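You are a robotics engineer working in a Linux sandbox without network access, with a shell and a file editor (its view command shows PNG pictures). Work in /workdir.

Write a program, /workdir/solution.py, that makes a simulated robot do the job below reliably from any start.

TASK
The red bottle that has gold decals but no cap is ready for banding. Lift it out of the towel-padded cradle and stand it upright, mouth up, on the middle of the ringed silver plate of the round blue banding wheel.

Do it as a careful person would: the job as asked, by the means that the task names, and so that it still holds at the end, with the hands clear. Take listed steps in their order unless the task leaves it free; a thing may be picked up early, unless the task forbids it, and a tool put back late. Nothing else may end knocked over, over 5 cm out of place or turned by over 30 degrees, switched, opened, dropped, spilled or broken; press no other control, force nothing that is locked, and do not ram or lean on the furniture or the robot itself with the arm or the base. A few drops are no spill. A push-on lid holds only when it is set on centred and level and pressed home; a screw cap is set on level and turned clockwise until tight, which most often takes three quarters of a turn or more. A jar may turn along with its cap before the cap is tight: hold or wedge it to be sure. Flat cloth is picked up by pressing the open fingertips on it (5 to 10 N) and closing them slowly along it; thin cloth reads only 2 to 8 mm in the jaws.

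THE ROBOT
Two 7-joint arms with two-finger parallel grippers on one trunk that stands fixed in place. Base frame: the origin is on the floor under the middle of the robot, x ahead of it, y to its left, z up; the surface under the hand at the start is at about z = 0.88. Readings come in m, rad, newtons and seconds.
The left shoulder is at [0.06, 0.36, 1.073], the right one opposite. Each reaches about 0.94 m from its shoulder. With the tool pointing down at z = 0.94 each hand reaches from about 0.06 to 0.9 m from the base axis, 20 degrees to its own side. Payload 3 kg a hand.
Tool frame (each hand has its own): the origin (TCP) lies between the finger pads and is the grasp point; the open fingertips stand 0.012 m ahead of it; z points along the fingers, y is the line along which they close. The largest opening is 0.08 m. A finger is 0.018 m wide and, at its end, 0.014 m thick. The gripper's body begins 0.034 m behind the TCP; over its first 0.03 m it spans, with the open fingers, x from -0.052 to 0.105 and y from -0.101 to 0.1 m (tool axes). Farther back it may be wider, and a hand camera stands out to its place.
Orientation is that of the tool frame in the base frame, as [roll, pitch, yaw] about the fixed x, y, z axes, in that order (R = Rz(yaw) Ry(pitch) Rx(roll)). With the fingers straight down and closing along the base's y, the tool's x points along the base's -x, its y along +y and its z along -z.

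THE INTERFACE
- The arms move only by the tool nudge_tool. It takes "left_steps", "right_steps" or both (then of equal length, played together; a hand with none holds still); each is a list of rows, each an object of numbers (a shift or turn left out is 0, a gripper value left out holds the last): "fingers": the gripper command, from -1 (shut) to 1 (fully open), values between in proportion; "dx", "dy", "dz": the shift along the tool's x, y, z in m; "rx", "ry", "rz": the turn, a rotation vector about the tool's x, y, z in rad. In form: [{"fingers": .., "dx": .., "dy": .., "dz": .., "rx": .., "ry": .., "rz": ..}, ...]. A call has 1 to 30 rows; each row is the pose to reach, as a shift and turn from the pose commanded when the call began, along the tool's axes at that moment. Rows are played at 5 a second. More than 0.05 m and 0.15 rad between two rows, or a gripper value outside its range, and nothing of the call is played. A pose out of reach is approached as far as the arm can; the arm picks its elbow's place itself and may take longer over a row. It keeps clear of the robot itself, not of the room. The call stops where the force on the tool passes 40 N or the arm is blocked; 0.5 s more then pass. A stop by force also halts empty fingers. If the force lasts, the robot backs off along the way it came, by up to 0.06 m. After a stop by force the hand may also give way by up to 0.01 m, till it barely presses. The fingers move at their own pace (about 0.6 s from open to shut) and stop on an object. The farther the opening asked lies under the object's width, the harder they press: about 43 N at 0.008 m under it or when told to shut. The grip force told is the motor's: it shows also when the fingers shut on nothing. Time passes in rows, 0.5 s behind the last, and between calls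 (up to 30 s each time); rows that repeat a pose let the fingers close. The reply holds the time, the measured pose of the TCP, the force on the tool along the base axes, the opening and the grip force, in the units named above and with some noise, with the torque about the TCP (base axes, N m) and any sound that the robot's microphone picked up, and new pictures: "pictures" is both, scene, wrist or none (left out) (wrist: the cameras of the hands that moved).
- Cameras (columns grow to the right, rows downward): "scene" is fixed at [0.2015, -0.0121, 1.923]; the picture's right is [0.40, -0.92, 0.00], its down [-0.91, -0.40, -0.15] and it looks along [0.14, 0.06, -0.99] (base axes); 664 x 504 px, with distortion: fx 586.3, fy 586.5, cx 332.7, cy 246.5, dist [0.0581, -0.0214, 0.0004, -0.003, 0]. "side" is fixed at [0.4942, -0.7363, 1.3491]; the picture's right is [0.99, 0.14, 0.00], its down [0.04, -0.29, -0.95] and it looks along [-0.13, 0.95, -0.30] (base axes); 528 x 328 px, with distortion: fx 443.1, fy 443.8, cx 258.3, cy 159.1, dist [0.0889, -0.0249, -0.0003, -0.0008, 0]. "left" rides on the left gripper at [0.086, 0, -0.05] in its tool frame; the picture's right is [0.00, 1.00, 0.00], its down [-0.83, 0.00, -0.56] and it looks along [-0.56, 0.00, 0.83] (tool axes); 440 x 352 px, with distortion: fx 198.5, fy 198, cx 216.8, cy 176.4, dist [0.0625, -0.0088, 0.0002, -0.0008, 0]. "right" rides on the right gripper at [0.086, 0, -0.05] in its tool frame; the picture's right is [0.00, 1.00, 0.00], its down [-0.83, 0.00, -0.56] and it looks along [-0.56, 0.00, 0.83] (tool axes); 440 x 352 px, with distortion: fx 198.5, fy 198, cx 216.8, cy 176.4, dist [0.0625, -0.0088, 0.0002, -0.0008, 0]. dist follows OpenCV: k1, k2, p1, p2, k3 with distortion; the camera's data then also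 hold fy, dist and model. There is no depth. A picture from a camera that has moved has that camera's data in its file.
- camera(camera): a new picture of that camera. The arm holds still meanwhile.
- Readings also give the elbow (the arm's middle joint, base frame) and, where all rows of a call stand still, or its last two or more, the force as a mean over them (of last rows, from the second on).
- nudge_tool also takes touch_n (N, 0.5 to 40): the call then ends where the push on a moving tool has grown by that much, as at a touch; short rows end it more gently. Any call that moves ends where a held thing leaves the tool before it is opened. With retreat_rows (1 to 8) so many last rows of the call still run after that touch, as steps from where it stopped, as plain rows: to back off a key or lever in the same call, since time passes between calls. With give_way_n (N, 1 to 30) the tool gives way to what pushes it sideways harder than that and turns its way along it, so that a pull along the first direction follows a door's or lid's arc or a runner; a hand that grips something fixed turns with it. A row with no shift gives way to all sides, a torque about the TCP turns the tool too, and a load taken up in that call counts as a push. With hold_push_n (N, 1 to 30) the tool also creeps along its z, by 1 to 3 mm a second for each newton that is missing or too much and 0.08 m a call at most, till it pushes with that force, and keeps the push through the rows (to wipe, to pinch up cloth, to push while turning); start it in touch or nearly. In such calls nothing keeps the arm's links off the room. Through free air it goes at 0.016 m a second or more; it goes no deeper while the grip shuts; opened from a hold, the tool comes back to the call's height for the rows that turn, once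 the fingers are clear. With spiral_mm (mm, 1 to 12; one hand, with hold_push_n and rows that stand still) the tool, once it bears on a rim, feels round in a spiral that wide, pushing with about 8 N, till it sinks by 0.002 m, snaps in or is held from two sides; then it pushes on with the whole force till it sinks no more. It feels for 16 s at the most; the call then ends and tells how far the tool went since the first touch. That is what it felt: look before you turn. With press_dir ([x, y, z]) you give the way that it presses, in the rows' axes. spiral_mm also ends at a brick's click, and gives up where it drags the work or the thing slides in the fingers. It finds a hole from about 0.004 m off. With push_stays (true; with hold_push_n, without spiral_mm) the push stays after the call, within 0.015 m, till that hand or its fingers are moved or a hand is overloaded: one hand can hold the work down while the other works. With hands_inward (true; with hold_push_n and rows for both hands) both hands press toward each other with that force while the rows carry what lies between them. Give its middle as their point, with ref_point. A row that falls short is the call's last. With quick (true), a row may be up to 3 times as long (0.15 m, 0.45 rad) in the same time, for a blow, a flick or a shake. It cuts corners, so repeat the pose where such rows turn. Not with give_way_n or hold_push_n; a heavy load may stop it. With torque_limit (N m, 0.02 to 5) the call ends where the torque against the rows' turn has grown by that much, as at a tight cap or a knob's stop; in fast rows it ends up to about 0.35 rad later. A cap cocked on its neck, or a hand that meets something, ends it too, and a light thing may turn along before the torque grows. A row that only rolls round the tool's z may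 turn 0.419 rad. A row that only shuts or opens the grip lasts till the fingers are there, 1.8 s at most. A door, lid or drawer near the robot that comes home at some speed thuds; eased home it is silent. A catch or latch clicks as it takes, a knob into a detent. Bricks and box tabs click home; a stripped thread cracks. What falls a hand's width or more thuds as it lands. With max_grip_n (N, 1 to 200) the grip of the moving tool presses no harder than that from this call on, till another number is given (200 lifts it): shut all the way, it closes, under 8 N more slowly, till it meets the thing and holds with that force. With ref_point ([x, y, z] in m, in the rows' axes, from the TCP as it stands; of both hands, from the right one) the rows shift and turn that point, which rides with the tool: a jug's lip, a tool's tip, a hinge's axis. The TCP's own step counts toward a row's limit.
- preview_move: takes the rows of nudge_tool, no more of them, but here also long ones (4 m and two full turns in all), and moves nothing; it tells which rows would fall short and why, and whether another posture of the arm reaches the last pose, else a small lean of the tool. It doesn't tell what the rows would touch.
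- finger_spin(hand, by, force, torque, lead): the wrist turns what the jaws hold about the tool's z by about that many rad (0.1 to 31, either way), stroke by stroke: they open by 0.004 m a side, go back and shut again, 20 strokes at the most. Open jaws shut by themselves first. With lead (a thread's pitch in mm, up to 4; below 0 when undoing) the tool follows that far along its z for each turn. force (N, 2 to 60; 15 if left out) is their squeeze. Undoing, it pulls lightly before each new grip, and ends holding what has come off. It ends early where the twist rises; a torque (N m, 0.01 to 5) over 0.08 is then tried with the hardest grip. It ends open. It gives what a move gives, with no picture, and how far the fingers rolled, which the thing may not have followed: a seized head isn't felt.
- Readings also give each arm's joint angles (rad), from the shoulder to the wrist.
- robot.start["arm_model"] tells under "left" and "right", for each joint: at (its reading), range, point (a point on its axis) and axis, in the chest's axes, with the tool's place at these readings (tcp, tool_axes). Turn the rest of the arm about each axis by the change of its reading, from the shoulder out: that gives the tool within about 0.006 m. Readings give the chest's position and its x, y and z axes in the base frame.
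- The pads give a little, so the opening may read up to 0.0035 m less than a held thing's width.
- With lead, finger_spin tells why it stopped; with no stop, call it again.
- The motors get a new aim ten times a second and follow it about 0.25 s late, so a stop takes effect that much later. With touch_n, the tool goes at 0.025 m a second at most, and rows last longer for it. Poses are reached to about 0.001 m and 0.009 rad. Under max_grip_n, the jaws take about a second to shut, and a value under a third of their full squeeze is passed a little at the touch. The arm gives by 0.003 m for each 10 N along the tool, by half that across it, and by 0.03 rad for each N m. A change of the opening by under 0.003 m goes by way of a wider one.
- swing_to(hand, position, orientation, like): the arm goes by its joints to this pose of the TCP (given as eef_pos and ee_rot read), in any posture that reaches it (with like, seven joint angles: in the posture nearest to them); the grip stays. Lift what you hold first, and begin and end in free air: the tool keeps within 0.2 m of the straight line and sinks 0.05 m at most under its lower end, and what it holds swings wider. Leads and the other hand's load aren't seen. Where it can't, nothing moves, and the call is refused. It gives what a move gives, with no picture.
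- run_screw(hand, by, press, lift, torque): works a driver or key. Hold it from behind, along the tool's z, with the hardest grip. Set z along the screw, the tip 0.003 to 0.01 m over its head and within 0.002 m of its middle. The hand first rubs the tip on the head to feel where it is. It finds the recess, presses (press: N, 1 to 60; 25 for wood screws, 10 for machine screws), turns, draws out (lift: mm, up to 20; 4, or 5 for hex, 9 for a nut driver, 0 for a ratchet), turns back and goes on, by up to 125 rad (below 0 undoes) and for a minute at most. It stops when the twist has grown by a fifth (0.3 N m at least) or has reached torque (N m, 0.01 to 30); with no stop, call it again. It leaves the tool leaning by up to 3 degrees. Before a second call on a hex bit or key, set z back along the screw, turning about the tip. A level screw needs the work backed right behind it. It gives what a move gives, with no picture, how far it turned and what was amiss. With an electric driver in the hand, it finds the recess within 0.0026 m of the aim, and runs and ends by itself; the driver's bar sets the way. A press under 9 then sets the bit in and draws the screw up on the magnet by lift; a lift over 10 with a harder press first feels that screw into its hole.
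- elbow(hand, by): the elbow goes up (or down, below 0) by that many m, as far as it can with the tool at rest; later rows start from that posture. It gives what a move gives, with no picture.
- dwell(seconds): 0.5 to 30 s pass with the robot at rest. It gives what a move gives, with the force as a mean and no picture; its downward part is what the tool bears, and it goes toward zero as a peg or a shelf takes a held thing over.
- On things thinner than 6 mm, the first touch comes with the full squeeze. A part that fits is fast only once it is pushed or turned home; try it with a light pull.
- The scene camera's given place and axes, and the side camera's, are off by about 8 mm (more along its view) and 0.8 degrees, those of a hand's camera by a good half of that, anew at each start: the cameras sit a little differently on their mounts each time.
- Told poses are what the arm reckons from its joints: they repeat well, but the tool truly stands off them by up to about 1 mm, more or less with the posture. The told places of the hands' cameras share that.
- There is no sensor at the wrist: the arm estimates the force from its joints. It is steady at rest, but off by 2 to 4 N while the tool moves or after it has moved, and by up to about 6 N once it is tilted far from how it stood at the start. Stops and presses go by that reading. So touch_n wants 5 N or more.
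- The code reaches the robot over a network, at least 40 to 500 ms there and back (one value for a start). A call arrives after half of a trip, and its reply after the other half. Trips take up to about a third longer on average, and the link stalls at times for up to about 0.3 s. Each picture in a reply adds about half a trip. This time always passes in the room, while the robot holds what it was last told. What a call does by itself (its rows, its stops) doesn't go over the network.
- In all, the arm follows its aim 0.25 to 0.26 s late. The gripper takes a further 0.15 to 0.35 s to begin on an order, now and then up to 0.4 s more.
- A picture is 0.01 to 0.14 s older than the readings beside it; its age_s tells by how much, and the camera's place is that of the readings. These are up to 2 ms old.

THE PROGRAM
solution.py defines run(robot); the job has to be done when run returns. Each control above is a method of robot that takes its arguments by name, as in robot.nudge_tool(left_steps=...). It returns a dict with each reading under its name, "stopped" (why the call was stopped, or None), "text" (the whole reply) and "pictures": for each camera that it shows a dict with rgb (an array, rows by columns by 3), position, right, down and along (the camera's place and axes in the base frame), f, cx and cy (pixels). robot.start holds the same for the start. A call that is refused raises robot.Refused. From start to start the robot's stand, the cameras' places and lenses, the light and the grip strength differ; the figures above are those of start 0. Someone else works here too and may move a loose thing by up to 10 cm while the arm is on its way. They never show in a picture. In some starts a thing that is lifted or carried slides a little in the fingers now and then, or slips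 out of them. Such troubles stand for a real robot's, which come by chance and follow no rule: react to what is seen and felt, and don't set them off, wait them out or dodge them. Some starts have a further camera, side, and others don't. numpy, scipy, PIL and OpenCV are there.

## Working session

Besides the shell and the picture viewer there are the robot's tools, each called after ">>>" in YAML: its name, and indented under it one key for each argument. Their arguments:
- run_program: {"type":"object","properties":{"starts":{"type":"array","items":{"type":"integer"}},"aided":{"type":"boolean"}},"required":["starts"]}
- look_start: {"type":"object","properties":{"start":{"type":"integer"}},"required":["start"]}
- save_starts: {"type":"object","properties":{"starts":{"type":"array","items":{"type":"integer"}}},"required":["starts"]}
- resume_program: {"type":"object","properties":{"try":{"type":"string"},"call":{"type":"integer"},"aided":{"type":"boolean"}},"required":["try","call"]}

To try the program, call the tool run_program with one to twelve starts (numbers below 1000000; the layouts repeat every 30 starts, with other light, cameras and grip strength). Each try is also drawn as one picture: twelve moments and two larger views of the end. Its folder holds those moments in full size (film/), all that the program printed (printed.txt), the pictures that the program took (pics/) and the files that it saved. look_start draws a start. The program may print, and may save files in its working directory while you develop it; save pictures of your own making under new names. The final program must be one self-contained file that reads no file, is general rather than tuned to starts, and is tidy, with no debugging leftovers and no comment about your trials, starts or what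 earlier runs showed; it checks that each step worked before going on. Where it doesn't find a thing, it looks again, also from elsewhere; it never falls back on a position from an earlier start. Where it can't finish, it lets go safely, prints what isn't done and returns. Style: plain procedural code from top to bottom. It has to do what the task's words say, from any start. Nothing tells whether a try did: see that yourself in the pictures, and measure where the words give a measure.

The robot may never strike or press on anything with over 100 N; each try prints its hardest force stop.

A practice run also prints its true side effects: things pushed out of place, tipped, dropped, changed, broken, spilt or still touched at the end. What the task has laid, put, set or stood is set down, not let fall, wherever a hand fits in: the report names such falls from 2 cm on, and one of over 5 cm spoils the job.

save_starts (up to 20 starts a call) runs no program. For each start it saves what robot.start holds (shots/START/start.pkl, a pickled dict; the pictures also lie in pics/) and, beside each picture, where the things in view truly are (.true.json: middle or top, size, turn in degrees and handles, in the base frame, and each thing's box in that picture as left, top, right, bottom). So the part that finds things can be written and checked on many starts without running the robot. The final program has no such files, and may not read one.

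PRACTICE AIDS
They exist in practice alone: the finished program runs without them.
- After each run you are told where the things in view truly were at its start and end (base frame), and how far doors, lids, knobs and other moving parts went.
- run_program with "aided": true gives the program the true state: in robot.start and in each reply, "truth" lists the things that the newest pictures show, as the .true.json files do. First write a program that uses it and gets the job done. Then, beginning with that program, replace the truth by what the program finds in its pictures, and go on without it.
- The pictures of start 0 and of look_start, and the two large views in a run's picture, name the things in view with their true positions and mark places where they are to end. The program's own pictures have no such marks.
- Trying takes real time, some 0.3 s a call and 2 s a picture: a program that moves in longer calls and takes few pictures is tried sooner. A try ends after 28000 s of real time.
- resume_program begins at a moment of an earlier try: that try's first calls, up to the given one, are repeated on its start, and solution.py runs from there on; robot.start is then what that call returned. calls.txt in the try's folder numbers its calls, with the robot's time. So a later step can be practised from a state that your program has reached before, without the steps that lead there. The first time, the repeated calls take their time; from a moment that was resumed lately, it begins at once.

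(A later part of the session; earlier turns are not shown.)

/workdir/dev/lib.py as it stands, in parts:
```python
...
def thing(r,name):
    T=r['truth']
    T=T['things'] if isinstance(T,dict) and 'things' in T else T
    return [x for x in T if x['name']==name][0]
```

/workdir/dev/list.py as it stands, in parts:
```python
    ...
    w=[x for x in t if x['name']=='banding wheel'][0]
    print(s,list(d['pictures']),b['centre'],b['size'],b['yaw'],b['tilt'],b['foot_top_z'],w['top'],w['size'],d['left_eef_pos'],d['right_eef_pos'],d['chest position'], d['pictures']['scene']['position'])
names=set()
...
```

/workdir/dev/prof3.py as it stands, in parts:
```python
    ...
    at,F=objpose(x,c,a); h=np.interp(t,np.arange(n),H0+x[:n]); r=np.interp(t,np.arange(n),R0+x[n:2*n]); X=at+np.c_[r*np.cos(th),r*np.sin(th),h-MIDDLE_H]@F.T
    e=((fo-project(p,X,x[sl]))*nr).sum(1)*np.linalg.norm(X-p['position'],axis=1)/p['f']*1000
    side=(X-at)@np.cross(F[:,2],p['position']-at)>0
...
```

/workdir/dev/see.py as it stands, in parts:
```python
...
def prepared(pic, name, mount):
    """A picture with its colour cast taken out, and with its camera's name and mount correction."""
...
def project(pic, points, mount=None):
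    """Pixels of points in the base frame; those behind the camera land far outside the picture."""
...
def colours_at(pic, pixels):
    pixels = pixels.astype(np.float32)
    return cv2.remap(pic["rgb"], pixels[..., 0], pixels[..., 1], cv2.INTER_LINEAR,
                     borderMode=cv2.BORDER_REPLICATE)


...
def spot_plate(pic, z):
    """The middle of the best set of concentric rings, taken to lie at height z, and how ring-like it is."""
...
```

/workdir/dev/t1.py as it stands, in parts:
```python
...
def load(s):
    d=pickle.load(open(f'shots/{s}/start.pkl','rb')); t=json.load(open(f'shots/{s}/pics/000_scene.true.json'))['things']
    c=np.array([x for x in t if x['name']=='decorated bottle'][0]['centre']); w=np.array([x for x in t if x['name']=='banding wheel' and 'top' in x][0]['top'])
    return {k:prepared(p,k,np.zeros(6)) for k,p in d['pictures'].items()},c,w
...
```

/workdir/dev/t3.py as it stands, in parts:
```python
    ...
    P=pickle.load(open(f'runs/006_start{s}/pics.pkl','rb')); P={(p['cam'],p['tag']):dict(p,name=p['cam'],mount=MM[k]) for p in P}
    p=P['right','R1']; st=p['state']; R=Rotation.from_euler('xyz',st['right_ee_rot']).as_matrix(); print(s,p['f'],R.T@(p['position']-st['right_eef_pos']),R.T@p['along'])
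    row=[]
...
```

View /workdir/dev/v.png

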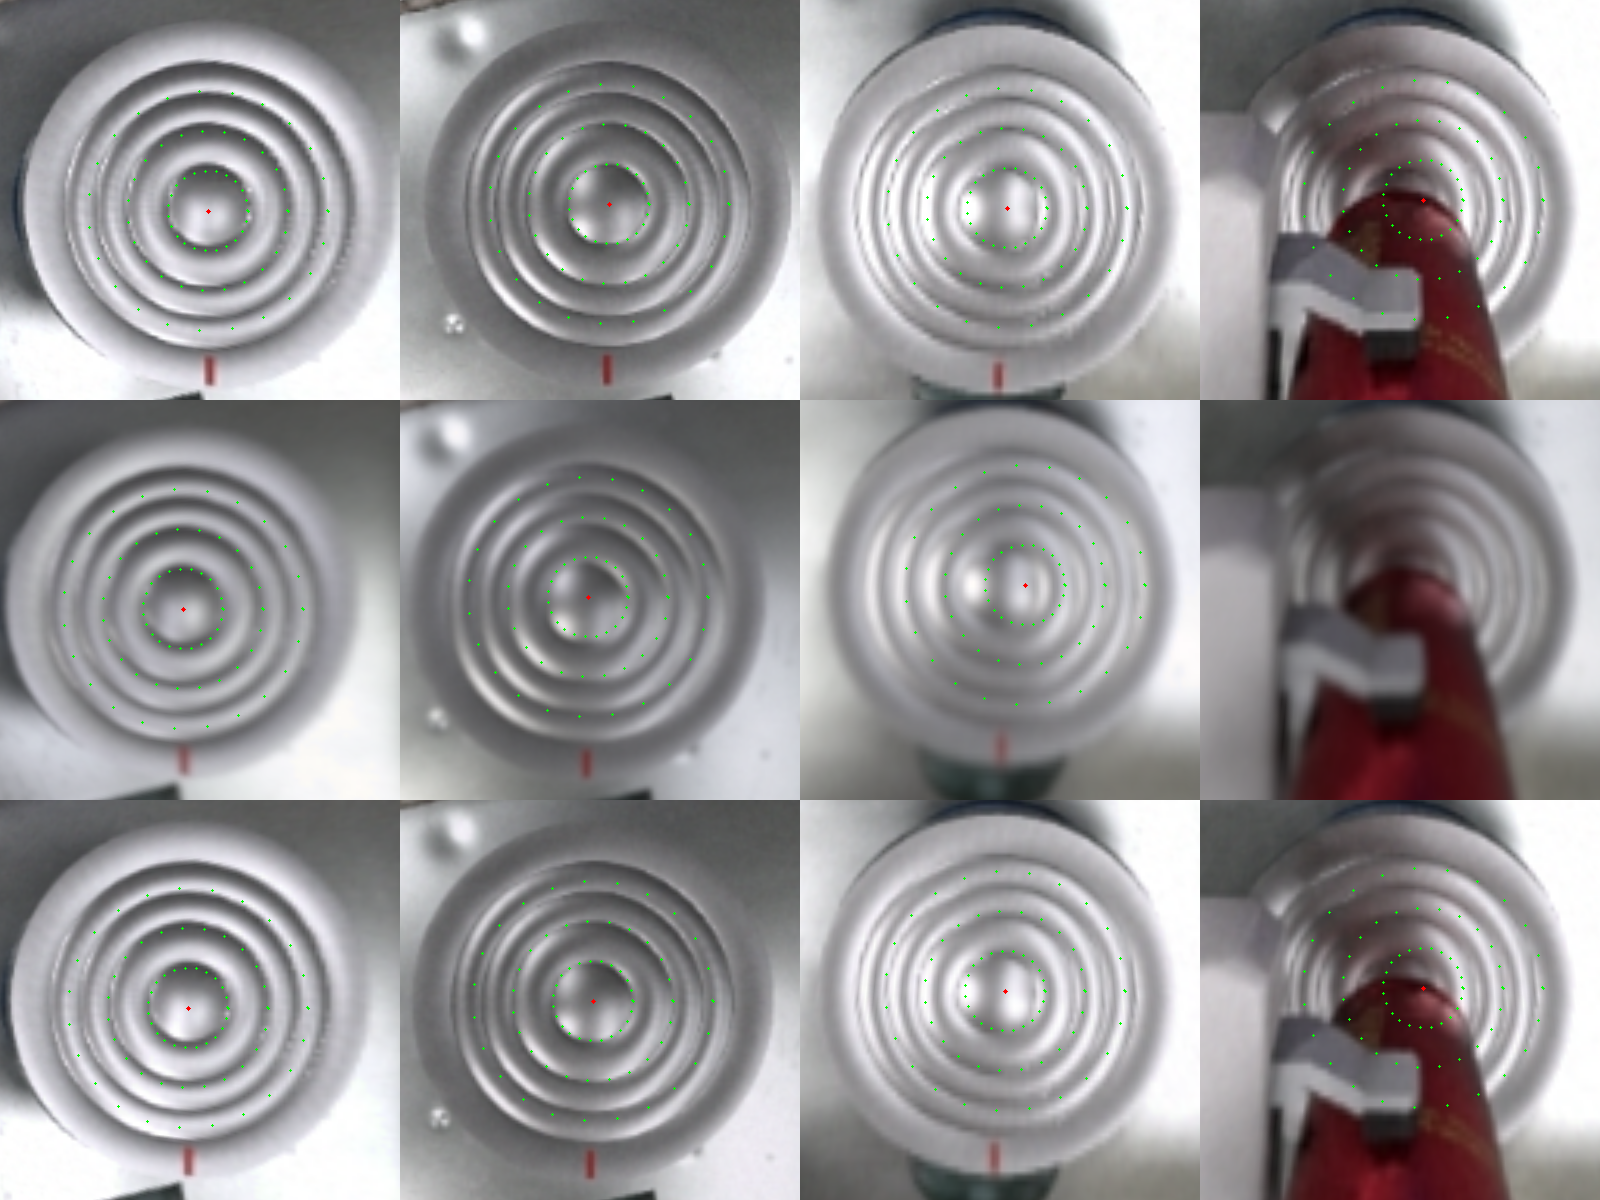

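```bash
cd /workdir && cat > dev/t5.py <<'E'
import sys,pickle; sys.path.insert(0,'dev')
import numpy as np
np.set_printoptions(precision=1,suppress=True,linewidth=200)
from see import *
rows=[]
for s in (0,3,5,8):
    P=pickle.load(open(f'runs/006_start{s}/pics.pkl','rb')); M={k:np.zeros(6) for k in('left','right','scene')}
    P={(p['cam'],p['tag']):prepared(p,p['cam'],M[p['cam']]) for p in P}
    w=np.array([x for x in P['left','L1']['truth'] if x['name']=='banding wheel' and 'top' in x][0]['top'])
    ims=[];o=''
    for t in ('L1','L2','L3','over'):
        p=P['left',t]; m,sc=spot_plate(p,0.943)
        if t=='over': m=m0
        m0=m
        a,r=np.meshgrid(np.linspace(0,2*np.pi,360),np.arange(0.03,0.12,0.0004))
        im=np.clip(colours_at(p,project(p,np.stack([m[0]+r*np.cos(a),m[1]+r*np.sin(a),0*r+0.943],-1))),0,255).astype(np.uint8)[:,:,::-1].copy()
        im[150,::10]=(0,255,0); im[:, -3:]=0; im[-3:]=0
        ims.append(im)
    rows.append(np.hstack(ims))
cv2.imwrite('dev/v.png',np.vstack(rows))
E
python3 dev/t5.py
```

```text
(no output)
```

View /workdir/dev/v.png

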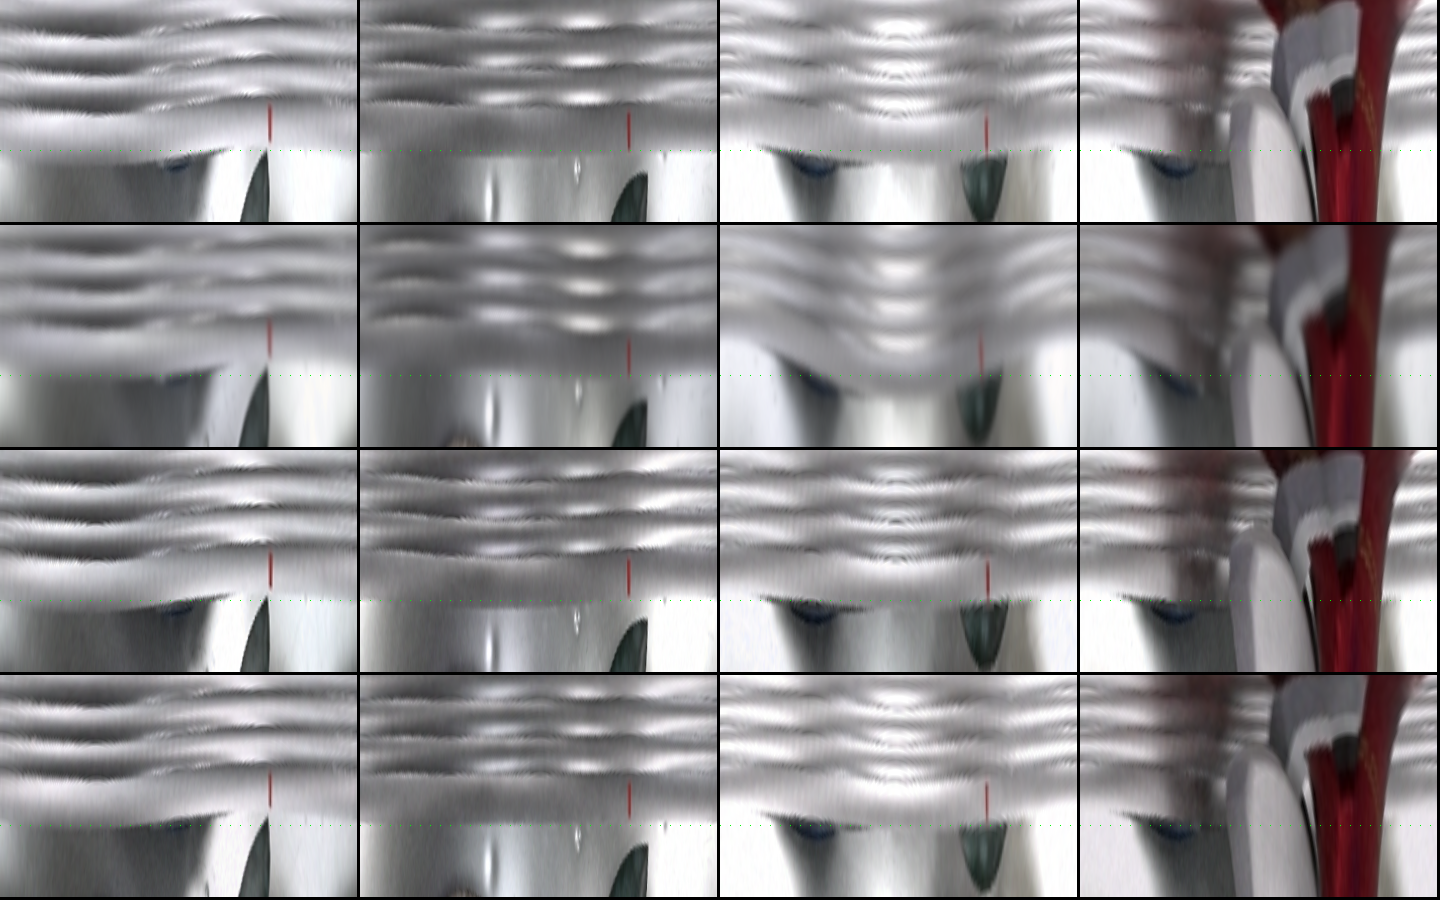

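```bash
cd /workdir && cp dev/see.py dev/see_old.py && cat > dev/see.py <<'E'
"""Lift the decorated red bottle out of its cradle and stand it on the banding wheel.

The right hand carries the bottle. The left hand only lends its camera: it measures the wheel and
watches how the bottle sits in the jaws. Bottle and plate are found by fitting their outlines to
the pictures; fits over several views also correct how the hands' cameras sit on their mounts.
"""
import cv2
import numpy as np
from scipy.signal import fftconvolve
from scipy.spatial.transform import Rotation

UP = np.array([0.0, 0.0, 1.0])
BENCH_Z = 0.88
BENCH_X, BENCH_Y = (0.15, 0.95), (-0.65, 0.70)   # the part of the bench that is searched

# Round things are given as rows of (height, radius), and placed by a middle and an axis.
MIDDLE_H = 0.09        # of the bottle's middle over its foot; its axis runs from foot to mouth
BOTTLE = np.array([[0.0015, 0.0330], [0.030, 0.0359], [0.060, 0.0377], [0.090, 0.0390], [0.114, 0.0401],
                   [0.146, 0.0410], [0.161, 0.0395], [0.170, 0.0338], [0.179, 0.0134]]) - [MIDDLE_H, 0]
PLATE_R, RINGS_R = 0.09, 0.072
PLATE = np.array([[-0.009, PLATE_R], [-0.001, PLATE_R]])   # the plate's middle lies on its top
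PLATE_OVER_BENCH = 0.06
MOUNT_DOUBT = np.array([0.004, 0.004, 0.008, 0.008, 0.008, 0.008])   # of a hand's camera: m and rad


# ---------------------------------------------------------------- geometry

def unit(v):
    v = np.asarray(v, float)
    return v / np.linalg.norm(v, axis=-1, keepdims=True)


def frame(z, x):
    """Right-handed axes (as columns) with this z, and an x as near to the given one as can be."""
    z = unit(z)
    x = unit(np.asarray(x, float) - z * np.dot(x, z))
    return np.column_stack([x, np.cross(z, x), z])


def frame_round(z):
    return frame(z, np.eye(3)[np.argmin(np.abs(z))])


def turn(vector):
    return cv2.Rodrigues(np.asarray(vector, float))[0]


def angle_between(a, b):
    return np.arccos(np.clip(np.dot(unit(a), unit(b)), -1, 1))


def turn_onto(a, b):
    """The rotation vector of the shortest turn that brings direction a onto b."""
    return angle_between(a, b) * unit(np.cross(a, b) + 1e-12)


# ---------------------------------------------------------------- cameras

def prepared(pic, name, mount):
    """A picture with its colour cast taken out, and with its camera's name and mount correction."""
    rgb = pic["rgb"].astype(np.float32)
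    high, low = rgb.max(2), rgb.min(2)
    grey = rgb[(high > 50) & (high < 240) & (low > 0.7 * high)]
    if len(grey) > 1000:
        cast = np.median(grey / grey.mean(1, keepdims=True), axis=0)
        rgb = np.where(low[..., None] > 245, rgb, rgb / cast)
    return dict(pic, rgb=rgb, name=name, mount=mount)


def camera_pose(pic, mount=None):
    """Place and axes of a picture's camera, corrected for how it sits on its mount."""
    mount = pic["mount"] if mount is None else mount
    axes = np.column_stack([pic["right"], pic["down"], pic["along"]])
    return pic["position"] + axes @ mount[:3], axes @ turn(mount[3:])


def project(pic, points, mount=None):
    """Pixels of points in the base frame; those behind the camera land far outside the picture."""
    origin, axes = camera_pose(pic, mount)
    local = (np.asarray(points) - origin) @ axes
    depth = np.maximum(local[..., 2], 1e-6)
    x, y = np.clip(local[..., 0] / depth, -1.6, 1.6), np.clip(local[..., 1] / depth, -1.6, 1.6)
    k1, k2, p1, p2, k3 = pic.get("dist", np.zeros(5))
    r2 = x * x + y * y
    gain = 1 + r2 * (k1 + r2 * (k2 + r2 * k3))
    u = x * gain + 2 * p1 * x * y + p2 * (r2 + 2 * x * x)
    v = y * gain + 2 * p2 * x * y + p1 * (r2 + 2 * y * y)
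    return np.stack([pic["f"] * u + pic["cx"], pic.get("fy", pic["f"]) * v + pic["cy"]], -1)


def rays(pic, pixels):
    matrix = np.array([[pic["f"], 0, pic["cx"]], [0, pic.get("fy", pic["f"]), pic["cy"]], [0, 0, 1]])
    flat = cv2.undistortPoints(np.asarray(pixels, float).reshape(-1, 1, 2), matrix,
                               np.asarray(pic.get("dist", np.zeros(5)), float)).reshape(-1, 2)
    return unit(np.column_stack([flat, np.ones(len(flat))])) @ camera_pose(pic)[1].T


def in_picture(pic, pixels, margin=2):
    height, width = pic["rgb"].shape[:2]
    u, v = pixels[..., 0], pixels[..., 1]
    return (u >= margin) & (v >= margin) & (u < width - margin - 1) & (v < height - margin - 1)


def colours_at(pic, pixels):
    pixels = pixels.astype(np.float32)
    return cv2.remap(pic["rgb"], pixels[..., 0], pixels[..., 1], cv2.INTER_LINEAR,
                     borderMode=cv2.BORDER_REPLICATE)


def redness(rgb):
    r, g, b = np.moveaxis(rgb, -1, 0)
    return (r - np.maximum(g, b)) / (r + 20)


def is_gold(rgb):
    r, g, b = np.moveaxis(rgb, -1, 0)
    return (r - b > 0.27 * (r + 20)) & (g - b > 0.06 * (r + 20)) & (r > 1.08 * g)


def is_blue(rgb):
    r, g, b = np.moveaxis(rgb, -1, 0)
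    return (b - r > 0.3 * (b + 10)) & (b > 1.08 * g) & (g > 0.9 * r)


# ---------------------------------------------------------------- fitting outlines

def outline(pic, shape, middle, axes):
    """A round thing's outline in a picture: its points in the thing's frame, their pixels and normals."""
    around = np.linspace(0, 2 * np.pi, 90, endpoint=False)
    body = np.column_stack([np.outer(shape[:, 1], np.cos(around)).ravel(),
                            np.outer(shape[:, 1], np.sin(around)).ravel(), np.repeat(shape[:, 0], len(around))])
    sight = middle + body @ axes.T - camera_pose(pic)[0]
    local = sight @ frame_round(unit(sight[np.argmin(np.linalg.norm(sight, axis=1))]))
    flat = local[:, :2] / np.maximum(local[:, 2:], 1e-4)
    ring = body[cv2.convexHull(flat.astype(np.float32), returnPoints=False)[:, 0]]
    ring = np.vstack([ring, ring[:1]])
    length = np.r_[0, np.cumsum(np.linalg.norm(np.diff(ring, axis=0), axis=1))]
    at = np.linspace(0, length[-1], 180, endpoint=False)
    points = np.column_stack([np.interp(at, length, ring[:, k]) for k in range(3)])
    pixels = project(pic, middle + points @ axes.T)
    tangent = np.roll(pixels, -1, 0) - np.roll(pixels, 1, 0) + 1e-9
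    seen = in_picture(pic, pixels, 3)
    return points[seen], pixels[seen], unit(np.column_stack([tangent[:, 1], -tangent[:, 0]]))[seen]


def sharpest_step(rgb, offsets, window):
    """Where the colour of each row changes most within its window of columns, and by how much."""
    row, tone = np.arange(len(rgb))[:, None], np.sqrt(rgb + 5)
    step = np.linalg.norm(tone[row, window + 1] - tone[row, window - 1], axis=2)
    weight = np.maximum(step - 0.7 * step.max(1, keepdims=True), 1e-9)
    return (weight * offsets[window]).sum(1) / weight.sum(1), step.max(1)


def bottle_edges(rgb, offsets):
    """At which offset the bottle's colours end in each row, and whether that end is a clear one."""
    red = redness(rgb)
    inside = np.where(is_gold(rgb), 0.5, np.clip((red - 0.17) / 0.1, -1, 1))
    end = np.argmax(np.cumsum(inside, 1), 1)
    row, near = np.arange(len(rgb)), np.clip(end, 7, len(offsets) - 10)
    # The red pales toward the rim, so the edge is the sharpest step in colour near that end.
    offset, step = sharpest_step(rgb, offsets, near[:, None] + np.arange(-3, 6))
    red_within = red[row[:, None], near[:, None] - np.arange(8)].max(1) > 0.25
    return offset, (end == near) & (step > 0.6) & red_within & (inside[row, near + 8] < 0)


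def plate_edges(rgb, offsets):
    """At which offset the plate's rim lies in each row, and whether it shows clearly."""
    offset, step = sharpest_step(rgb, offsets, np.arange(9, len(offsets) - 9)[None])
    return offset, (step > 0.35) & (redness(rgb[:, 9:-9]).max(1) < 0.25)


def fit_outline(pics, shape, find_edges, middle, axes, reach, doubt, calibrate):
    """Fit a round thing's outline to the edges in the pictures, starting within `reach` metres of them.

    `doubt` tells how far it may be shifted along its three axes and tilted about the first two. With
    `calibrate`, the cameras' mounts are corrected too. Gives middle, axis and the outline's matched share.
    """
    mounts = {pic["name"]: pic["mount"] for pic in pics}
    slot = {name: slice(5 + 6 * k, 11 + 6 * k) for k, name in enumerate(mounts)}
    spread = np.r_[doubt, np.tile(MOUNT_DOUBT * (1.0 if calibrate else 0.1), len(mounts))]
    x = np.zeros(len(spread))

    def placed(x):
        return middle + axes @ x[:3], axes @ turn([x[3], x[4], 0])

    def misses(x, edges):
        at, turned = placed(x)
        return np.concatenate([
            np.sum((project(pic, at + points @ turned.T, pic["mount"] + x[slot[pic["name"]]]) - found) * across, 1)
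            for pic, points, found, across in edges])

    for shrink in (1, 1, 0.7, 0.5, 0.3, 0.15, 0.0, 0.0):
        at, turned = placed(x)
        edges, sampled = [], 0
        for pic in pics:
            points, pixels, normals = outline(dict(pic, mount=pic["mount"] + x[slot[pic["name"]]]), shape, at, turned)
            if len(points) < 10:
                continue
            span = int(np.clip(shrink * reach * pic["f"] / np.linalg.norm(at - pic["position"]), 3, 40))
            offsets = np.arange(-span - 5, span + 5.01, 0.5)
            offset, clear = find_edges(colours_at(pic, pixels[:, None] + offsets[:, None] * normals[:, None]), offsets)
            found = pixels + offset[:, None] * normals
            edges.append((pic, points[clear], found[clear], normals[clear] / (0.2 * span)))
            sampled += len(points)
        if sum(len(edge[1]) for edge in edges) < 15:
            return {"middle": middle, "axis": axes[:, 2], "matched": 0.0}
        for _ in range(3):
            miss = misses(x, edges)
            slope = np.column_stack([(misses(x + 1e-5 * e, edges) - miss) / 1e-5 for e in np.eye(len(x))])
            weighted = slope.T * 0.3 / (1 + miss ** 2)
            x = x - np.linalg.solve(weighted @ slope + np.diag(spread ** -2.0), weighted @ miss + x / spread ** 2)
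    matched = np.sum(np.abs(misses(x, edges)) < 2) / sampled
    if calibrate and matched > 0.4:
        for name, mount in mounts.items():
            mount += x[slot[name]]
    at, turned = placed(x)
    return {"middle": at, "axis": turned[:, 2], "matched": matched}


def fit_bottle(pics, bottle, reach=0.02, calibrate=False):
    return fit_outline(pics, BOTTLE, bottle_edges, bottle["middle"], frame_round(bottle["axis"]), reach,
                       (0.04, 0.04, 0.04, 0.15, 0.15), calibrate)


def fit_plate(pics, plate, reach=0.006, calibrate=False):
    return fit_outline(pics, PLATE, plate_edges, plate["middle"], np.eye(3), reach,
                       (0.02, 0.02, 0.01 if calibrate else 0.0003, 0.001, 0.001), calibrate)


# ---------------------------------------------------------------- spotting things in one picture

def over_bench(point):
    return (BENCH_X[0] < point[0] < BENCH_X[1] and BENCH_Y[0] < point[1] < BENCH_Y[1]
            and -0.04 < point[2] - BENCH_Z < 0.25)


def colour_shares(pic, shape, thing):
    """The shares of red and of gold within a thing's outline, and of blue round about it."""
    pixels = outline(pic, shape, thing["middle"], frame_round(thing["axis"]))[1]
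    mask = np.zeros(pic["rgb"].shape[:2], np.uint8)
    if len(pixels) >= 10:
        cv2.fillConvexPoly(mask, cv2.convexHull(np.round(pixels).astype(np.int32)), 1)
    width = int(np.clip(0.02 * pic["f"] / np.linalg.norm(thing["middle"] - pic["position"]), 2, 30))
    within = pic["rgb"][cv2.erode(mask, np.ones((3, 3))) > 0]
    round_about = pic["rgb"][cv2.dilate(mask, np.ones((2 * width + 1,) * 2)) > mask]
    if min(len(within), len(round_about)) == 0:
        return 0.0, 0.0, 0.0
    gold = is_gold(within)
    return np.mean((redness(within) > 0.3) & ~gold), gold.mean(), is_blue(round_about).mean()


def bottle_guesses(pic, contour):
    """Poses, lying either way round or standing, that would give a red patch of this shape."""
    sight = rays(pic, contour)
    view = frame_round(unit(sight.mean(0)))
    local = sight @ view
    corners = cv2.boxPoints(cv2.minAreaRect((local[:, :2] / local[:, 2:]).astype(np.float32)))
    short, long = sorted([corners[1] - corners[0], corners[2] - corners[1]], key=np.linalg.norm)
    distance = 2 * BOTTLE[:, 1].max() / max(np.linalg.norm(short), 1e-3)
    centre = camera_pose(pic)[0] + distance * view @ np.r_[corners.mean(0), 1]
    if not over_bench(np.r_[centre[:2], np.clip(BENCH_Z, centre[2] - 0.15, centre[2] + 0.15)]):
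        return []
    level = unit(np.cross(view[:, :2] @ short, UP) + 1e-9)
    guesses = [{"middle": centre, "axis": UP}]
    for axis in (unit(level + 0.15 * UP), unit(-level + 0.15 * UP)):
        foreshortening = max(np.linalg.norm(np.cross(axis, view[:, 2])), 0.5)
        half = min(0.5 * distance * np.linalg.norm(long) / foreshortening, 0.1)
        guesses.append({"middle": centre + (half - BOTTLE[-1, 0]) * axis, "axis": axis})
    return guesses


def spot_bottles(pic):
    """The red bottles with gold decals on the bench in one picture, the clearest first."""
    red = cv2.morphologyEx((redness(pic["rgb"]) > 0.35).astype(np.uint8), cv2.MORPH_OPEN, np.ones((2, 2)))
    red = cv2.morphologyEx(red, cv2.MORPH_CLOSE, np.ones((5, 5)))
    patches = sorted(cv2.findContours(red, cv2.RETR_EXTERNAL, cv2.CHAIN_APPROX_NONE)[0], key=cv2.contourArea)
    bottles = []
    for patch in patches[-6:]:
        guesses = bottle_guesses(pic, patch) if cv2.contourArea(patch) > 250 else []
        if not guesses:
            continue
        bottle = max((fit_bottle([pic], guess, 0.03) for guess in guesses), key=lambda fit: fit["matched"])
        red_share, gold_share, blue_share = colour_shares(pic, BOTTLE, bottle)
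        if over_bench(bottle["middle"]) and bottle["matched"] > 0.4 and red_share > 0.4 and gold_share > 0.015:
            bottles.append(dict(bottle, on_towel=blue_share > 0.05))
    return sorted(bottles, key=lambda bottle: -bottle["matched"])


def spot_plate(pic, z):
    """The best set of concentric rings within a rim, taken to lie at height z; None if there is none."""
    step = 0.002
    x, y = np.meshgrid(np.arange(*BENCH_X, step), np.arange(*BENCH_Y, step))
    pixels = project(pic, np.stack([x, y, np.full_like(x, z)], -1))
    rgb = colours_at(pic, pixels)
    grey = cv2.GaussianBlur(np.log(rgb.mean(2) + 15), (0, 0), 1.0)
    edge = (cv2.Scharr(grey, -1, 1, 0) + 1j * cv2.Scharr(grey, -1, 0, 1)) / (32 * step)
    usable = cv2.erode((in_picture(pic, pixels) & (redness(rgb) < 0.25)).astype(np.uint8), np.ones((5, 5)))
    # Squared, an edge's direction is the same from dark to light as from light to dark.
    edge = usable * edge ** 2 / (np.abs(edge) ** 2 + 8.0 ** 2)
    span = step * np.arange(-50, 51)
    spoke = span[None] + 1j * span[:, None]

    def roundness(inner, outer):
        kernel = np.exp(-2j * np.angle(spoke)) * (np.abs(spoke) > inner) * (np.abs(spoke) < outer)
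        return fftconvolve(edge, kernel, mode="same").real / np.abs(kernel).sum()

    rings, rim = roundness(0.008, RINGS_R), roundness(PLATE_R - 0.002, PLATE_R + 0.004)
    best = np.argmax(rings + rim * (rings > 0.85 * rings.max()))
    plate = fit_plate([pic], {"middle": np.array([x.flat[best], y.flat[best], z])})
    return dict(plate, rings=rings.max())
E
cat > dev/t4.py <<'E'
import sys,pickle; sys.path.insert(0,'dev')
import numpy as np
np.set_printoptions(precision=1,suppress=True,linewidth=200)
import see
from see import *
def ld(s):
    P=pickle.load(open(f'runs/006_start{s}/pics.pkl','rb')); M={k:np.zeros(6) for k in('left','right','scene')}
    return {(p['cam'],p['tag']):prepared(p,p['cam'],M[p['cam']]) for p in P},M
if __name__=='__main__':
 for R in (0.0895,0.09,0.0905):
  see.PLATE[:,1]=R; print(R)
  for s in (0,2,3,4,5,6,7,8):
    P,M=ld(s)
    w=np.array([x for x in P['left','L1']['truth'] if x['name']=='banding wheel' and 'top' in x][0]['top'])
    V=[P['left',t] for t in ('L1','L2','L3')]
    S=[spot_plate(p,0.94) for p in V]
    f=fit_plate(V,{'middle':np.mean([q['middle'] for q in S],0)},0.012,True)
    o=''
    for t in ('L3','up','over','down','end'):
        g=fit_plate([P['left',t]],f); o+=' %s %s %.2f'%(t,np.round(1000*(g['middle']-f['middle'])[:2],1),g['matched'])
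    print(s,[round(q['matched'],2) for q in S],1000*(f['middle']-w),round(f['matched'],2),1000*M['left'],o)
E
python3 dev/t4.py
```

```text
0.0895
0 [np.float64(0.56), np.float64(0.54), np.float64(0.74)] [-0.  -0.4  4. ] 0.7 [-1.4 -1.3 -1.4  2.2  9.5  6.8]  L3 [-0.2 -0.3] 0.87 up [-0.1 -0.6] 0.78 over [-2.   0.2] 0.44 down [-2.1  1.8] 0.38 end [-0.3  0.7] 0.61
2 [np.float64(0.56), np.float64(0.53), np.float64(0.58)] [-3.1 -0.2  3.3] 0.61 [ -6.   -0.1 -12.7  -1.7  -2.2   3.8]  L3 [-1.8 -0.8] 0.68 up [ 0.  -0.5] 0.59 over [-3.3  0.4] 0.35 down [-4.   0.4] 0.37 end [-0.4  0.6] 0.51
3 [np.float64(0.62), np.float64(0.7), np.float64(0.88)] [-0.6 -1.9  0.7] 0.76 [-2.2  4.  -4.6 -7.8  4.5  4.2]  L3 [-0.1 -0.1] 0.85 up [-0.3 -0.3] 0.73 over [-0.7  0.9] 0.49 down [-0.5  1.3] 0.49 end [-0.5  0.2] 0.63
4 [np.float64(0.71), np.float64(0.78), np.float64(0.82)] [ 0.3 -1.1  2.2] 0.78 [-2.8 -1.8 -5.1 -6.4  8.1  6.4]  L3 [-0.1 -0.2] 0.82 up [-0.5 -0.5] 0.80 over [-0.5  1.6] 0.51 down [-1.2  1.7] 0.46 end [-1.3  0. ] 0.68
5 [np.float64(0.63), np.float64(0.63), np.float64(0.74)] [-0.6  0.5  5. ] 0.68 [-3.2  1.4 -4.1 -2.1  3.7  6.1]  L3 [-0.1 -0.1] 0.63 up [ 0.2 -0.3] 0.66 over [-2.9  0.6] 0.37 down [-3.5  0.4] 0.41 end [-0.1  0.1] 0.53
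6 [np.float64(0.6), np.float64(0.67), np.float64(0.72)] [-1.3 -1.3  4.1] 0.68 [-2.1  0.7 -7.8  2.3  7.6  6.6]  L3 [-0.1 -0.1] 0.72 up [-1.3 -0.6] 0.74 over [-1.8  0.1] 0.48 down [-3.   0.1] 0.48 end [-1.1  0.1] 0.53
7 [np.float64(0.68), np.float64(0.54), np.float64(0.81)] [-2.8 -0.3  3. ] 0.68 [-2.2  1.8 -5.9 -3.5  7.8  6.5]  L3 [-0.5 -0.2] 0.80 up [-0.4 -0.4] 0.83 over [-0.6  0.8] 0.48 down [-1.6  1.7] 0.41 end [-0.6 -0. ] 0.65
8 [np.float64(0.66), np.float64(0.78), np.float64(0.65)] [-1.  -0.   4.3] 0.68 [-3.2  3.9 -9.5 -6.4  4.4  6.5]  L3 [-0.1 -0.1] 0.64 up [ 0.7 -0. ] 0.61 over [-3.6  1. ] 0.42 down [-3.7  1.1] 0.47 end [-0.4  0.5] 0.52
0.09
0 [np.float64(0.54), np.float64(0.57), np.float64(0.79)] [ 0.3 -0.8  3.6] 0.73 [-1.2 -2.6 -0.9 -0.6  8.4  5.5]  L3 [-0.1 -0.3] 0.78 up [ 0.3 -0.5] 0.69 over [-3.3  0.4] 0.41 down [-3.2  1.8] 0.41 end [-0.7  0.7] 0.54
2 [np.float64(0.57), np.float64(0.49), np.float64(0.58)] [-3.5  0.1  3.5] 0.61 [ -5.7  -0.7 -14.7  -2.1  -2.5   3.2]  L3 [-0.5 -0.3] 0.65 up [ 1.1 -0.1] 0.56 over [-2.8  0.4] 0.35 down [-3.5  0.7] 0.37 end [0.4 0.8] 0.48
3 [np.float64(0.57), np.float64(0.67), np.float64(0.77)] [-0.6 -2.   0.6] 0.75 [-2.3  3.9 -6.4 -8.1  4.7  4.4]  L3 [-0.1 -0.1] 0.86 up [-0.4 -0.4] 0.75 over [-0.8  1. ] 0.49 down [-0.6  1.3] 0.49 end [-0.5  0.2] 0.63
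4 [np.float64(0.72), np.float64(0.77), np.float64(0.79)] [ 0.2 -1.1  2.3] 0.78 [-2.8 -2.1 -7.  -7.   8.   6.1]  L3 [-0.1 -0.2] 0.82 up [-0.5 -0.5] 0.80 over [-0.6  1.6] 0.51 down [-1.4  1.6] 0.46 end [-1.2  0. ] 0.69
5 [np.float64(0.66), np.float64(0.66), np.float64(0.73)] [-0.6  0.4  4.9] 0.68 [-3.3  1.  -5.6 -3.   3.4  5.9]  L3 [-0.1 -0.1] 0.62 up [ 0.1 -0.3] 0.67 over [-3.3  0.5] 0.38 down [-3.9  0.3] 0.41 end [-0.1  0.1] 0.51
6 [np.float64(0.61), np.float64(0.68), np.float64(0.7)] [-1.4 -1.4  4.1] 0.68 [-2.1  0.7 -9.5  2.2  7.4  6.6]  L3 [-0.1 -0.1] 0.72 up [-0.6 -0.3] 0.74 over [-2.   0.2] 0.46 down [-3.2  0.2] 0.47 end [-1.2  0.2] 0.53
7 [np.float64(0.71), np.float64(0.7), np.float64(0.67)] [-2.8 -0.4  3. ] 0.68 [-2.3  1.4 -7.4 -4.4  7.6  6.4]  L3 [-0.5 -0.2] 0.79 up [ 0.2 -0.5] 0.81 over [-1.1  0.8] 0.47 down [-1.9  1.6] 0.42 end [-0.7 -0.1] 0.64
8 [np.float64(0.65), np.float64(0.72), np.float64(0.54)] [-0.9 -0.1  4.3] 0.68 [ -3.2   3.7 -11.3  -7.    4.3   6.5]  L3 [-0.1 -0.1] 0.67 up [ 0.8 -0. ] 0.62 over [-3.8  1. ] 0.42 down [-3.9  1.1] 0.47 end [-0.4  0.5] 0.51
0.0905
0 [np.float64(0.54), np.float64(0.57), np.float64(0.83)] [ 0.3 -1.2  3.3] 0.74 [-1.2 -4.  -1.2 -3.8  7.3  4.4]  L3 [-0.3 -0.3] 0.71 up [ 0.  -0.4] 0.69 over [-4.3  0.5] 0.39 down [-4.2  2. ] 0.39 end [-0.8  0.7] 0.51
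2 [np.float64(0.54), np.float64(0.48), np.float64(0.59)] [-3.2 -0.   3.6] 0.6 [ -5.7  -0.3 -16.2  -1.4  -3.2   2.9]  L3 [-0.5 -0.2] 0.59 up [ 1.2 -0. ] 0.56 over [-3.8  0.2] 0.34 down [-4.4  0.6] 0.41 end [0.5 0.7] 0.42
3 [np.float64(0.42), np.float64(0.66), np.float64(0.72)] [-0.6 -2.2  0.5] 0.75 [-2.3  3.9 -8.4 -8.2  4.8  4.5]  L3 [-0.1 -0.1] 0.86 up [-0.5 -0.4] 0.77 over [-0.8  1. ] 0.49 down [-0.6  1.3] 0.49 end [-0.5  0.2] 0.63
4 [np.float64(0.67), np.float64(0.77), np.float64(0.78)] [ 0.2 -1.1  2.2] 0.78 [-2.8 -2.3 -8.8 -7.4  7.9  6.1]  L3 [-0.1 -0.2] 0.81 up [-0.5 -0.5] 0.80 over [-0.8  1.4] 0.49 down [-1.5  1.4] 0.46 end [-1.2 -0. ] 0.69
5 [np.float64(0.67), np.float64(0.71), np.float64(0.62)] [-0.6  0.3  5. ] 0.67 [-3.2  1.  -7.5 -3.2  3.   5.7]  L3 [-0.1 -0.1] 0.60 up [ 0.2 -0.3] 0.68 over [-3.6  0.4] 0.39 down [-4.1  0.2] 0.43 end [-0.1  0. ] 0.51
6 [np.float64(0.63), np.float64(0.62), np.float64(0.67)] [-1.3 -1.5  4.2] 0.68 [ -2.1   0.7 -11.2   2.1   6.9   6.4]  L3 [ 0.1 -0. ] 0.72 up [-0.2 -0.3] 0.71 over [-2.4  0.1] 0.47 down [-3.6  0.2] 0.47 end [-1.4  0.2] 0.51
7 [np.float64(0.71), np.float64(0.71), np.float64(0.63)] [-2.8 -0.5  3. ] 0.67 [-2.3  1.4 -9.1 -4.7  7.3  6.1]  L3 [-0.5 -0.2] 0.79 up [ 0.3 -0.5] 0.75 over [-1.4  0.9] 0.46 down [-2.2  1.6] 0.42 end [-0.8 -0.1] 0.62
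8 [np.float64(0.65), np.float64(0.69), np.float64(0.51)] [-0.9 -0.2  4.3] 0.68 [ -3.2   3.5 -13.   -7.6   4.    6.3]  L3 [-0.1 -0.1] 0.65 up [ 0.8 -0. ] 0.62 over [-4.1  1. ] 0.41 down [-4.1  1.1] 0.46 end [-0.5  0.4] 0.49
```

```bash
cd /workdir && cat > dev/t5.py <<'E'
import sys,pickle; sys.path.insert(0,'dev')
from t4 import *
rows=[]
for s in (2,5,7):
    P,M=ld(s)
    V=[P['left',t] for t in ('L1','L2','L3')]
    S=[spot_plate(p,0.94) for p in V]
    f=fit_plate(V,{'middle':np.mean([q['middle'] for q in S],0)},0.012,True)
    ims=[]
    for t in ('L1','L2','L3','over'):
        p=P['left',t]
        pts,px,nr=outline(p,PLATE,f['middle'],np.eye(3))
        offs=np.arange(-8,8.01,0.5); off,cl=plate_edges(colours_at(p,px[:,None]+offs[:,None]*nr[:,None]),offs)
        o2=np.arange(-10,10,0.1)
        im=np.clip(colours_at(p,px[None]+o2[:,None,None]*nr[None]),0,255).astype(np.uint8)[:,:,::-1]
        im=cv2.resize(im,(360,200),interpolation=cv2.INTER_NEAREST); im[100,::6]=(0,0,255)
        for i,(o,c) in enumerate(zip(off,cl)):
            if c: im[int(100+10*o),int(i*360/len(off))]=(0,255,0)
        im[:, -3:]=0; im[-3:]=0
        ims.append(im)
    rows.append(np.hstack(ims))
cv2.imwrite('dev/v.png',np.vstack(rows))
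E
python3 dev/t5.py
```

```text
(no output)
```

View /workdir/dev/v.png

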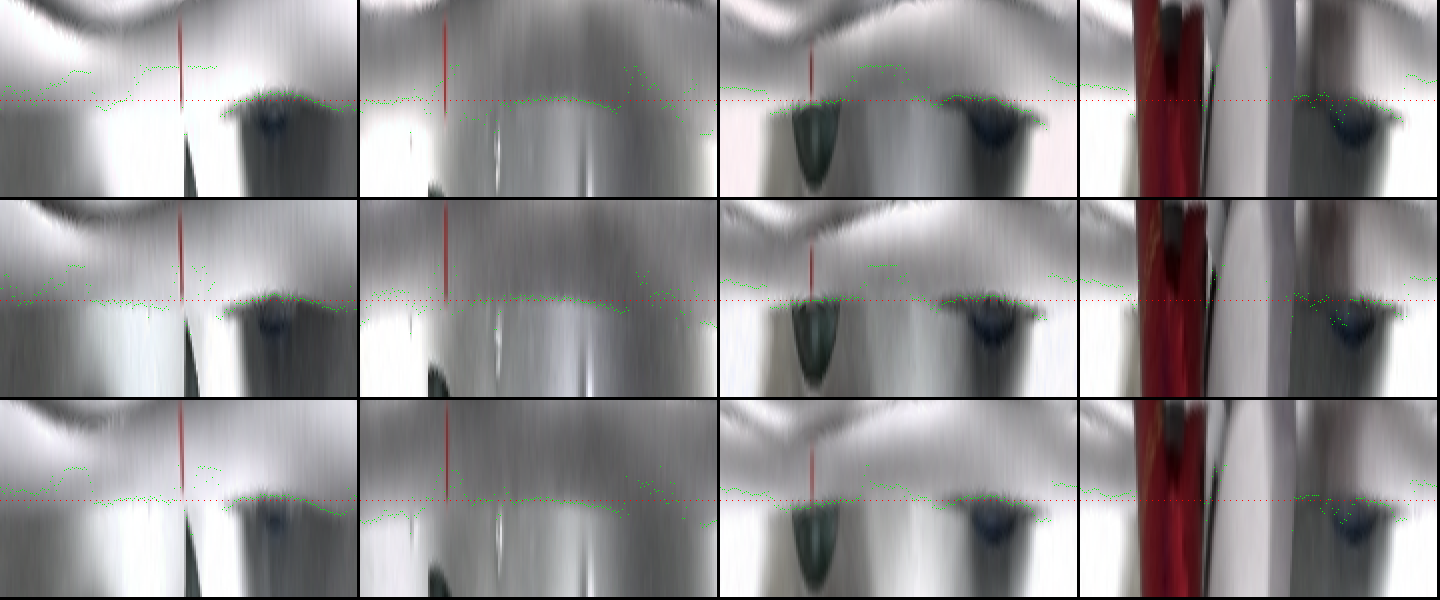

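```bash
cd /workdir && cat > dev/t6.py <<'E'
import sys,pickle; sys.path.insert(0,'dev')
from t4 import *
D={s:ld(s) for s in (0,2,3,4,5,6,7,8)}
G={}
for s,(P,M) in D.items():
    G[s]=np.mean([spot_plate(P['left',t],0.94)['middle'] for t in ('L1','L2','L3')],0)
def mk(sat):
    def plate_edges(rgb, offsets):
        offset, step = sharpest_step(rgb, offsets, np.arange(9, len(offsets) - 9)[None])
        return offset, (step > 0.35) & (redness(rgb[:, 9:-9]).max(1) < 0.25) & (rgb[:,9:-9].min(2).max(1)<sat)
    return plate_edges
for sat in (999,245):
 see.plate_edges=mk(sat)
 for lo,R in ((-0.009,0.09),(-0.005,0.09),(-0.0015,0.09),(-0.0015,0.091),(-0.0015,0.0895)):
  see.PLATE[:,1]=R; see.PLATE[0,0]=lo; E=[];Q=[];MM=[];O=[]
  for s,(P,M) in D.items():
    M['left'][:]=0
    w=np.array([x for x in P['left','L1']['truth'] if x['name']=='banding wheel' and 'top' in x][0]['top'])
    V=[P['left',t] for t in ('L1','L2','L3')]
    f=fit_plate(V,{'middle':G[s]},0.012,True); E.append(1000*(f['middle']-w)); Q.append(f['matched']); MM.append(1000*M['left'].copy())
    O.append([1000*(fit_plate([P['left',t]],f)['middle']-f['middle'])[:2] for t in ('over','down')])
  print(sat,lo,R,'err',np.mean(E,0),np.std(E,0),'m %.2f %.2f'%(np.mean(Q),np.min(Q)),'mount',np.mean(MM,0),'over',np.mean(O,(0,1)),np.abs(O).max())
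E
python3 dev/t6.py
```

```text
999 -0.009 0.09 err [-1.2 -0.7  3.3] [1.3 0.7 1.3] m 0.70 0.61 mount [-2.9  0.7 -7.9 -3.8  5.2  5.6] over [-2.5  0.9] 3.9064846117704555
999 -0.005 0.09 err [-0.8 -0.6  1.3] [1.1 0.8 1.1] m 0.69 0.56 mount [-2.7  1.2 -5.3 -2.5  4.9  5.7] over [-2.4  0.8] 4.8248615106952775
999 -0.0015 0.09 err [-0.6 -0.5 -0.2] [1.2 0.8 1.1] m 0.70 0.55 mount [-2.6  2.2 -3.4 -0.2  5.   6.2] over [-2.1  0.8] 3.982245529377093
999 -0.0015 0.091 err [-0.6 -0.6 -0.2] [1.2 0.7 1.2] m 0.69 0.55 mount [-2.6  1.9 -6.9 -0.7  4.5  5.9] over [-2.5  0.9] 4.61957926550205
999 -0.0015 0.0895 err [-0.6 -0.4 -0.2] [1.1 0.8 1.2] m 0.70 0.54 mount [-2.6  2.3 -1.8 -0.   5.1  6.1] over [-1.8  0.8] 4.2043095172634715
245 -0.009 0.09 err [-0.8 -1.1  3.2] [1.4 0.6 1.1] m 0.62 0.51 mount [-2.7  0.6 -6.9 -4.3  2.9  4.1] over [-2.   1.1] 6.132263601118515
245 -0.005 0.09 err [-0.5 -0.9  1.5] [1.3 0.6 1. ] m 0.62 0.49 mount [-2.5  1.8 -4.6 -0.9  3.3  4.9] over [-1.8  1.1] 6.060391954111566
245 -0.0015 0.09 err [-0.3 -0.7  0. ] [1.2 0.7 0.9] m 0.61 0.46 mount [-2.2  2.9 -2.7  1.6  3.   4.8] over [-1.7  1. ] 6.114229939848781
245 -0.0015 0.091 err [-0.3 -0.9  0.1] [1.2 0.6 0.9] m 0.61 0.45 mount [-2.3  2.7 -6.1  1.2  2.9  5. ] over [-1.9  1. ] 6.329367152652421
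245 -0.0015 0.0895 err [ 0.1 -1.3 -0.1] [1.8 1.6 1. ] m 0.59 0.45 mount [-2.5  2.9 -1.6 -0.   1.8  4.2] over [-1.9  1. ] 11.877490898052901
```

```bash
cd /workdir && python3 - <<'E'
s=open('dev/see.py').read()
s=s.replace("PLATE = np.array([[-0.009, PLATE_R], [-0.001, PLATE_R]])   # the plate's middle lies on its top","PLATE = np.array([[-0.0015, PLATE_R]])   # the upper edge of its rim; its middle lies on its top")
open('dev/see.py','w').write(s)
import sys; sys.path.insert(0,'dev')
from t4 import *
P,M=ld(7); P2,_=ld(0)
def im(p,h=440): 
    a=np.clip(p['rgb'][:,:,::-1],0,255).astype(np.uint8); return cv2.resize(a,(int(a.shape[1]*h/a.shape[0]),h),interpolation=cv2.INTER_CUBIC)
d=pickle.load(open('shots/12/start.pkl','rb'))['pictures']
a=np.hstack([im(P['left','end']),im(P['left','over']),im(P['right','R2'])])
b=np.hstack([im(d['side']),im(d['left']),im(P2['left','L1'])])[:,:a.shape[1]]
cv2.imwrite('dev/v.png',np.vstack([a,b]))
L=[];R=[]
for s in range(40):
    d=pickle.load(open(f'shots/{s}/start.pkl','rb')); L.append(d['left_eef_pos']+d['left_ee_rot']); R.append(d['right_eef_pos']+d['right_ee_rot'])
np.set_printoptions(precision=2)
print(np.min(L,0),np.max(L,0),np.min(R,0),np.max(R,0),np.abs(L)[:,3:].min(0),np.abs(R)[:,3:].min(0))
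E
```

```text
[ 0.42  0.25  1.17 -3.14 -0.   -3.14] [0.6  0.42 1.27 3.14 0.   3.14] [ 0.46 -0.24  1.17 -3.14 -0.   -3.14] [ 0.67 -0.07  1.27  3.14  0.    3.14] [3.14 0.   3.14] [3.14 0.   3.14]
```

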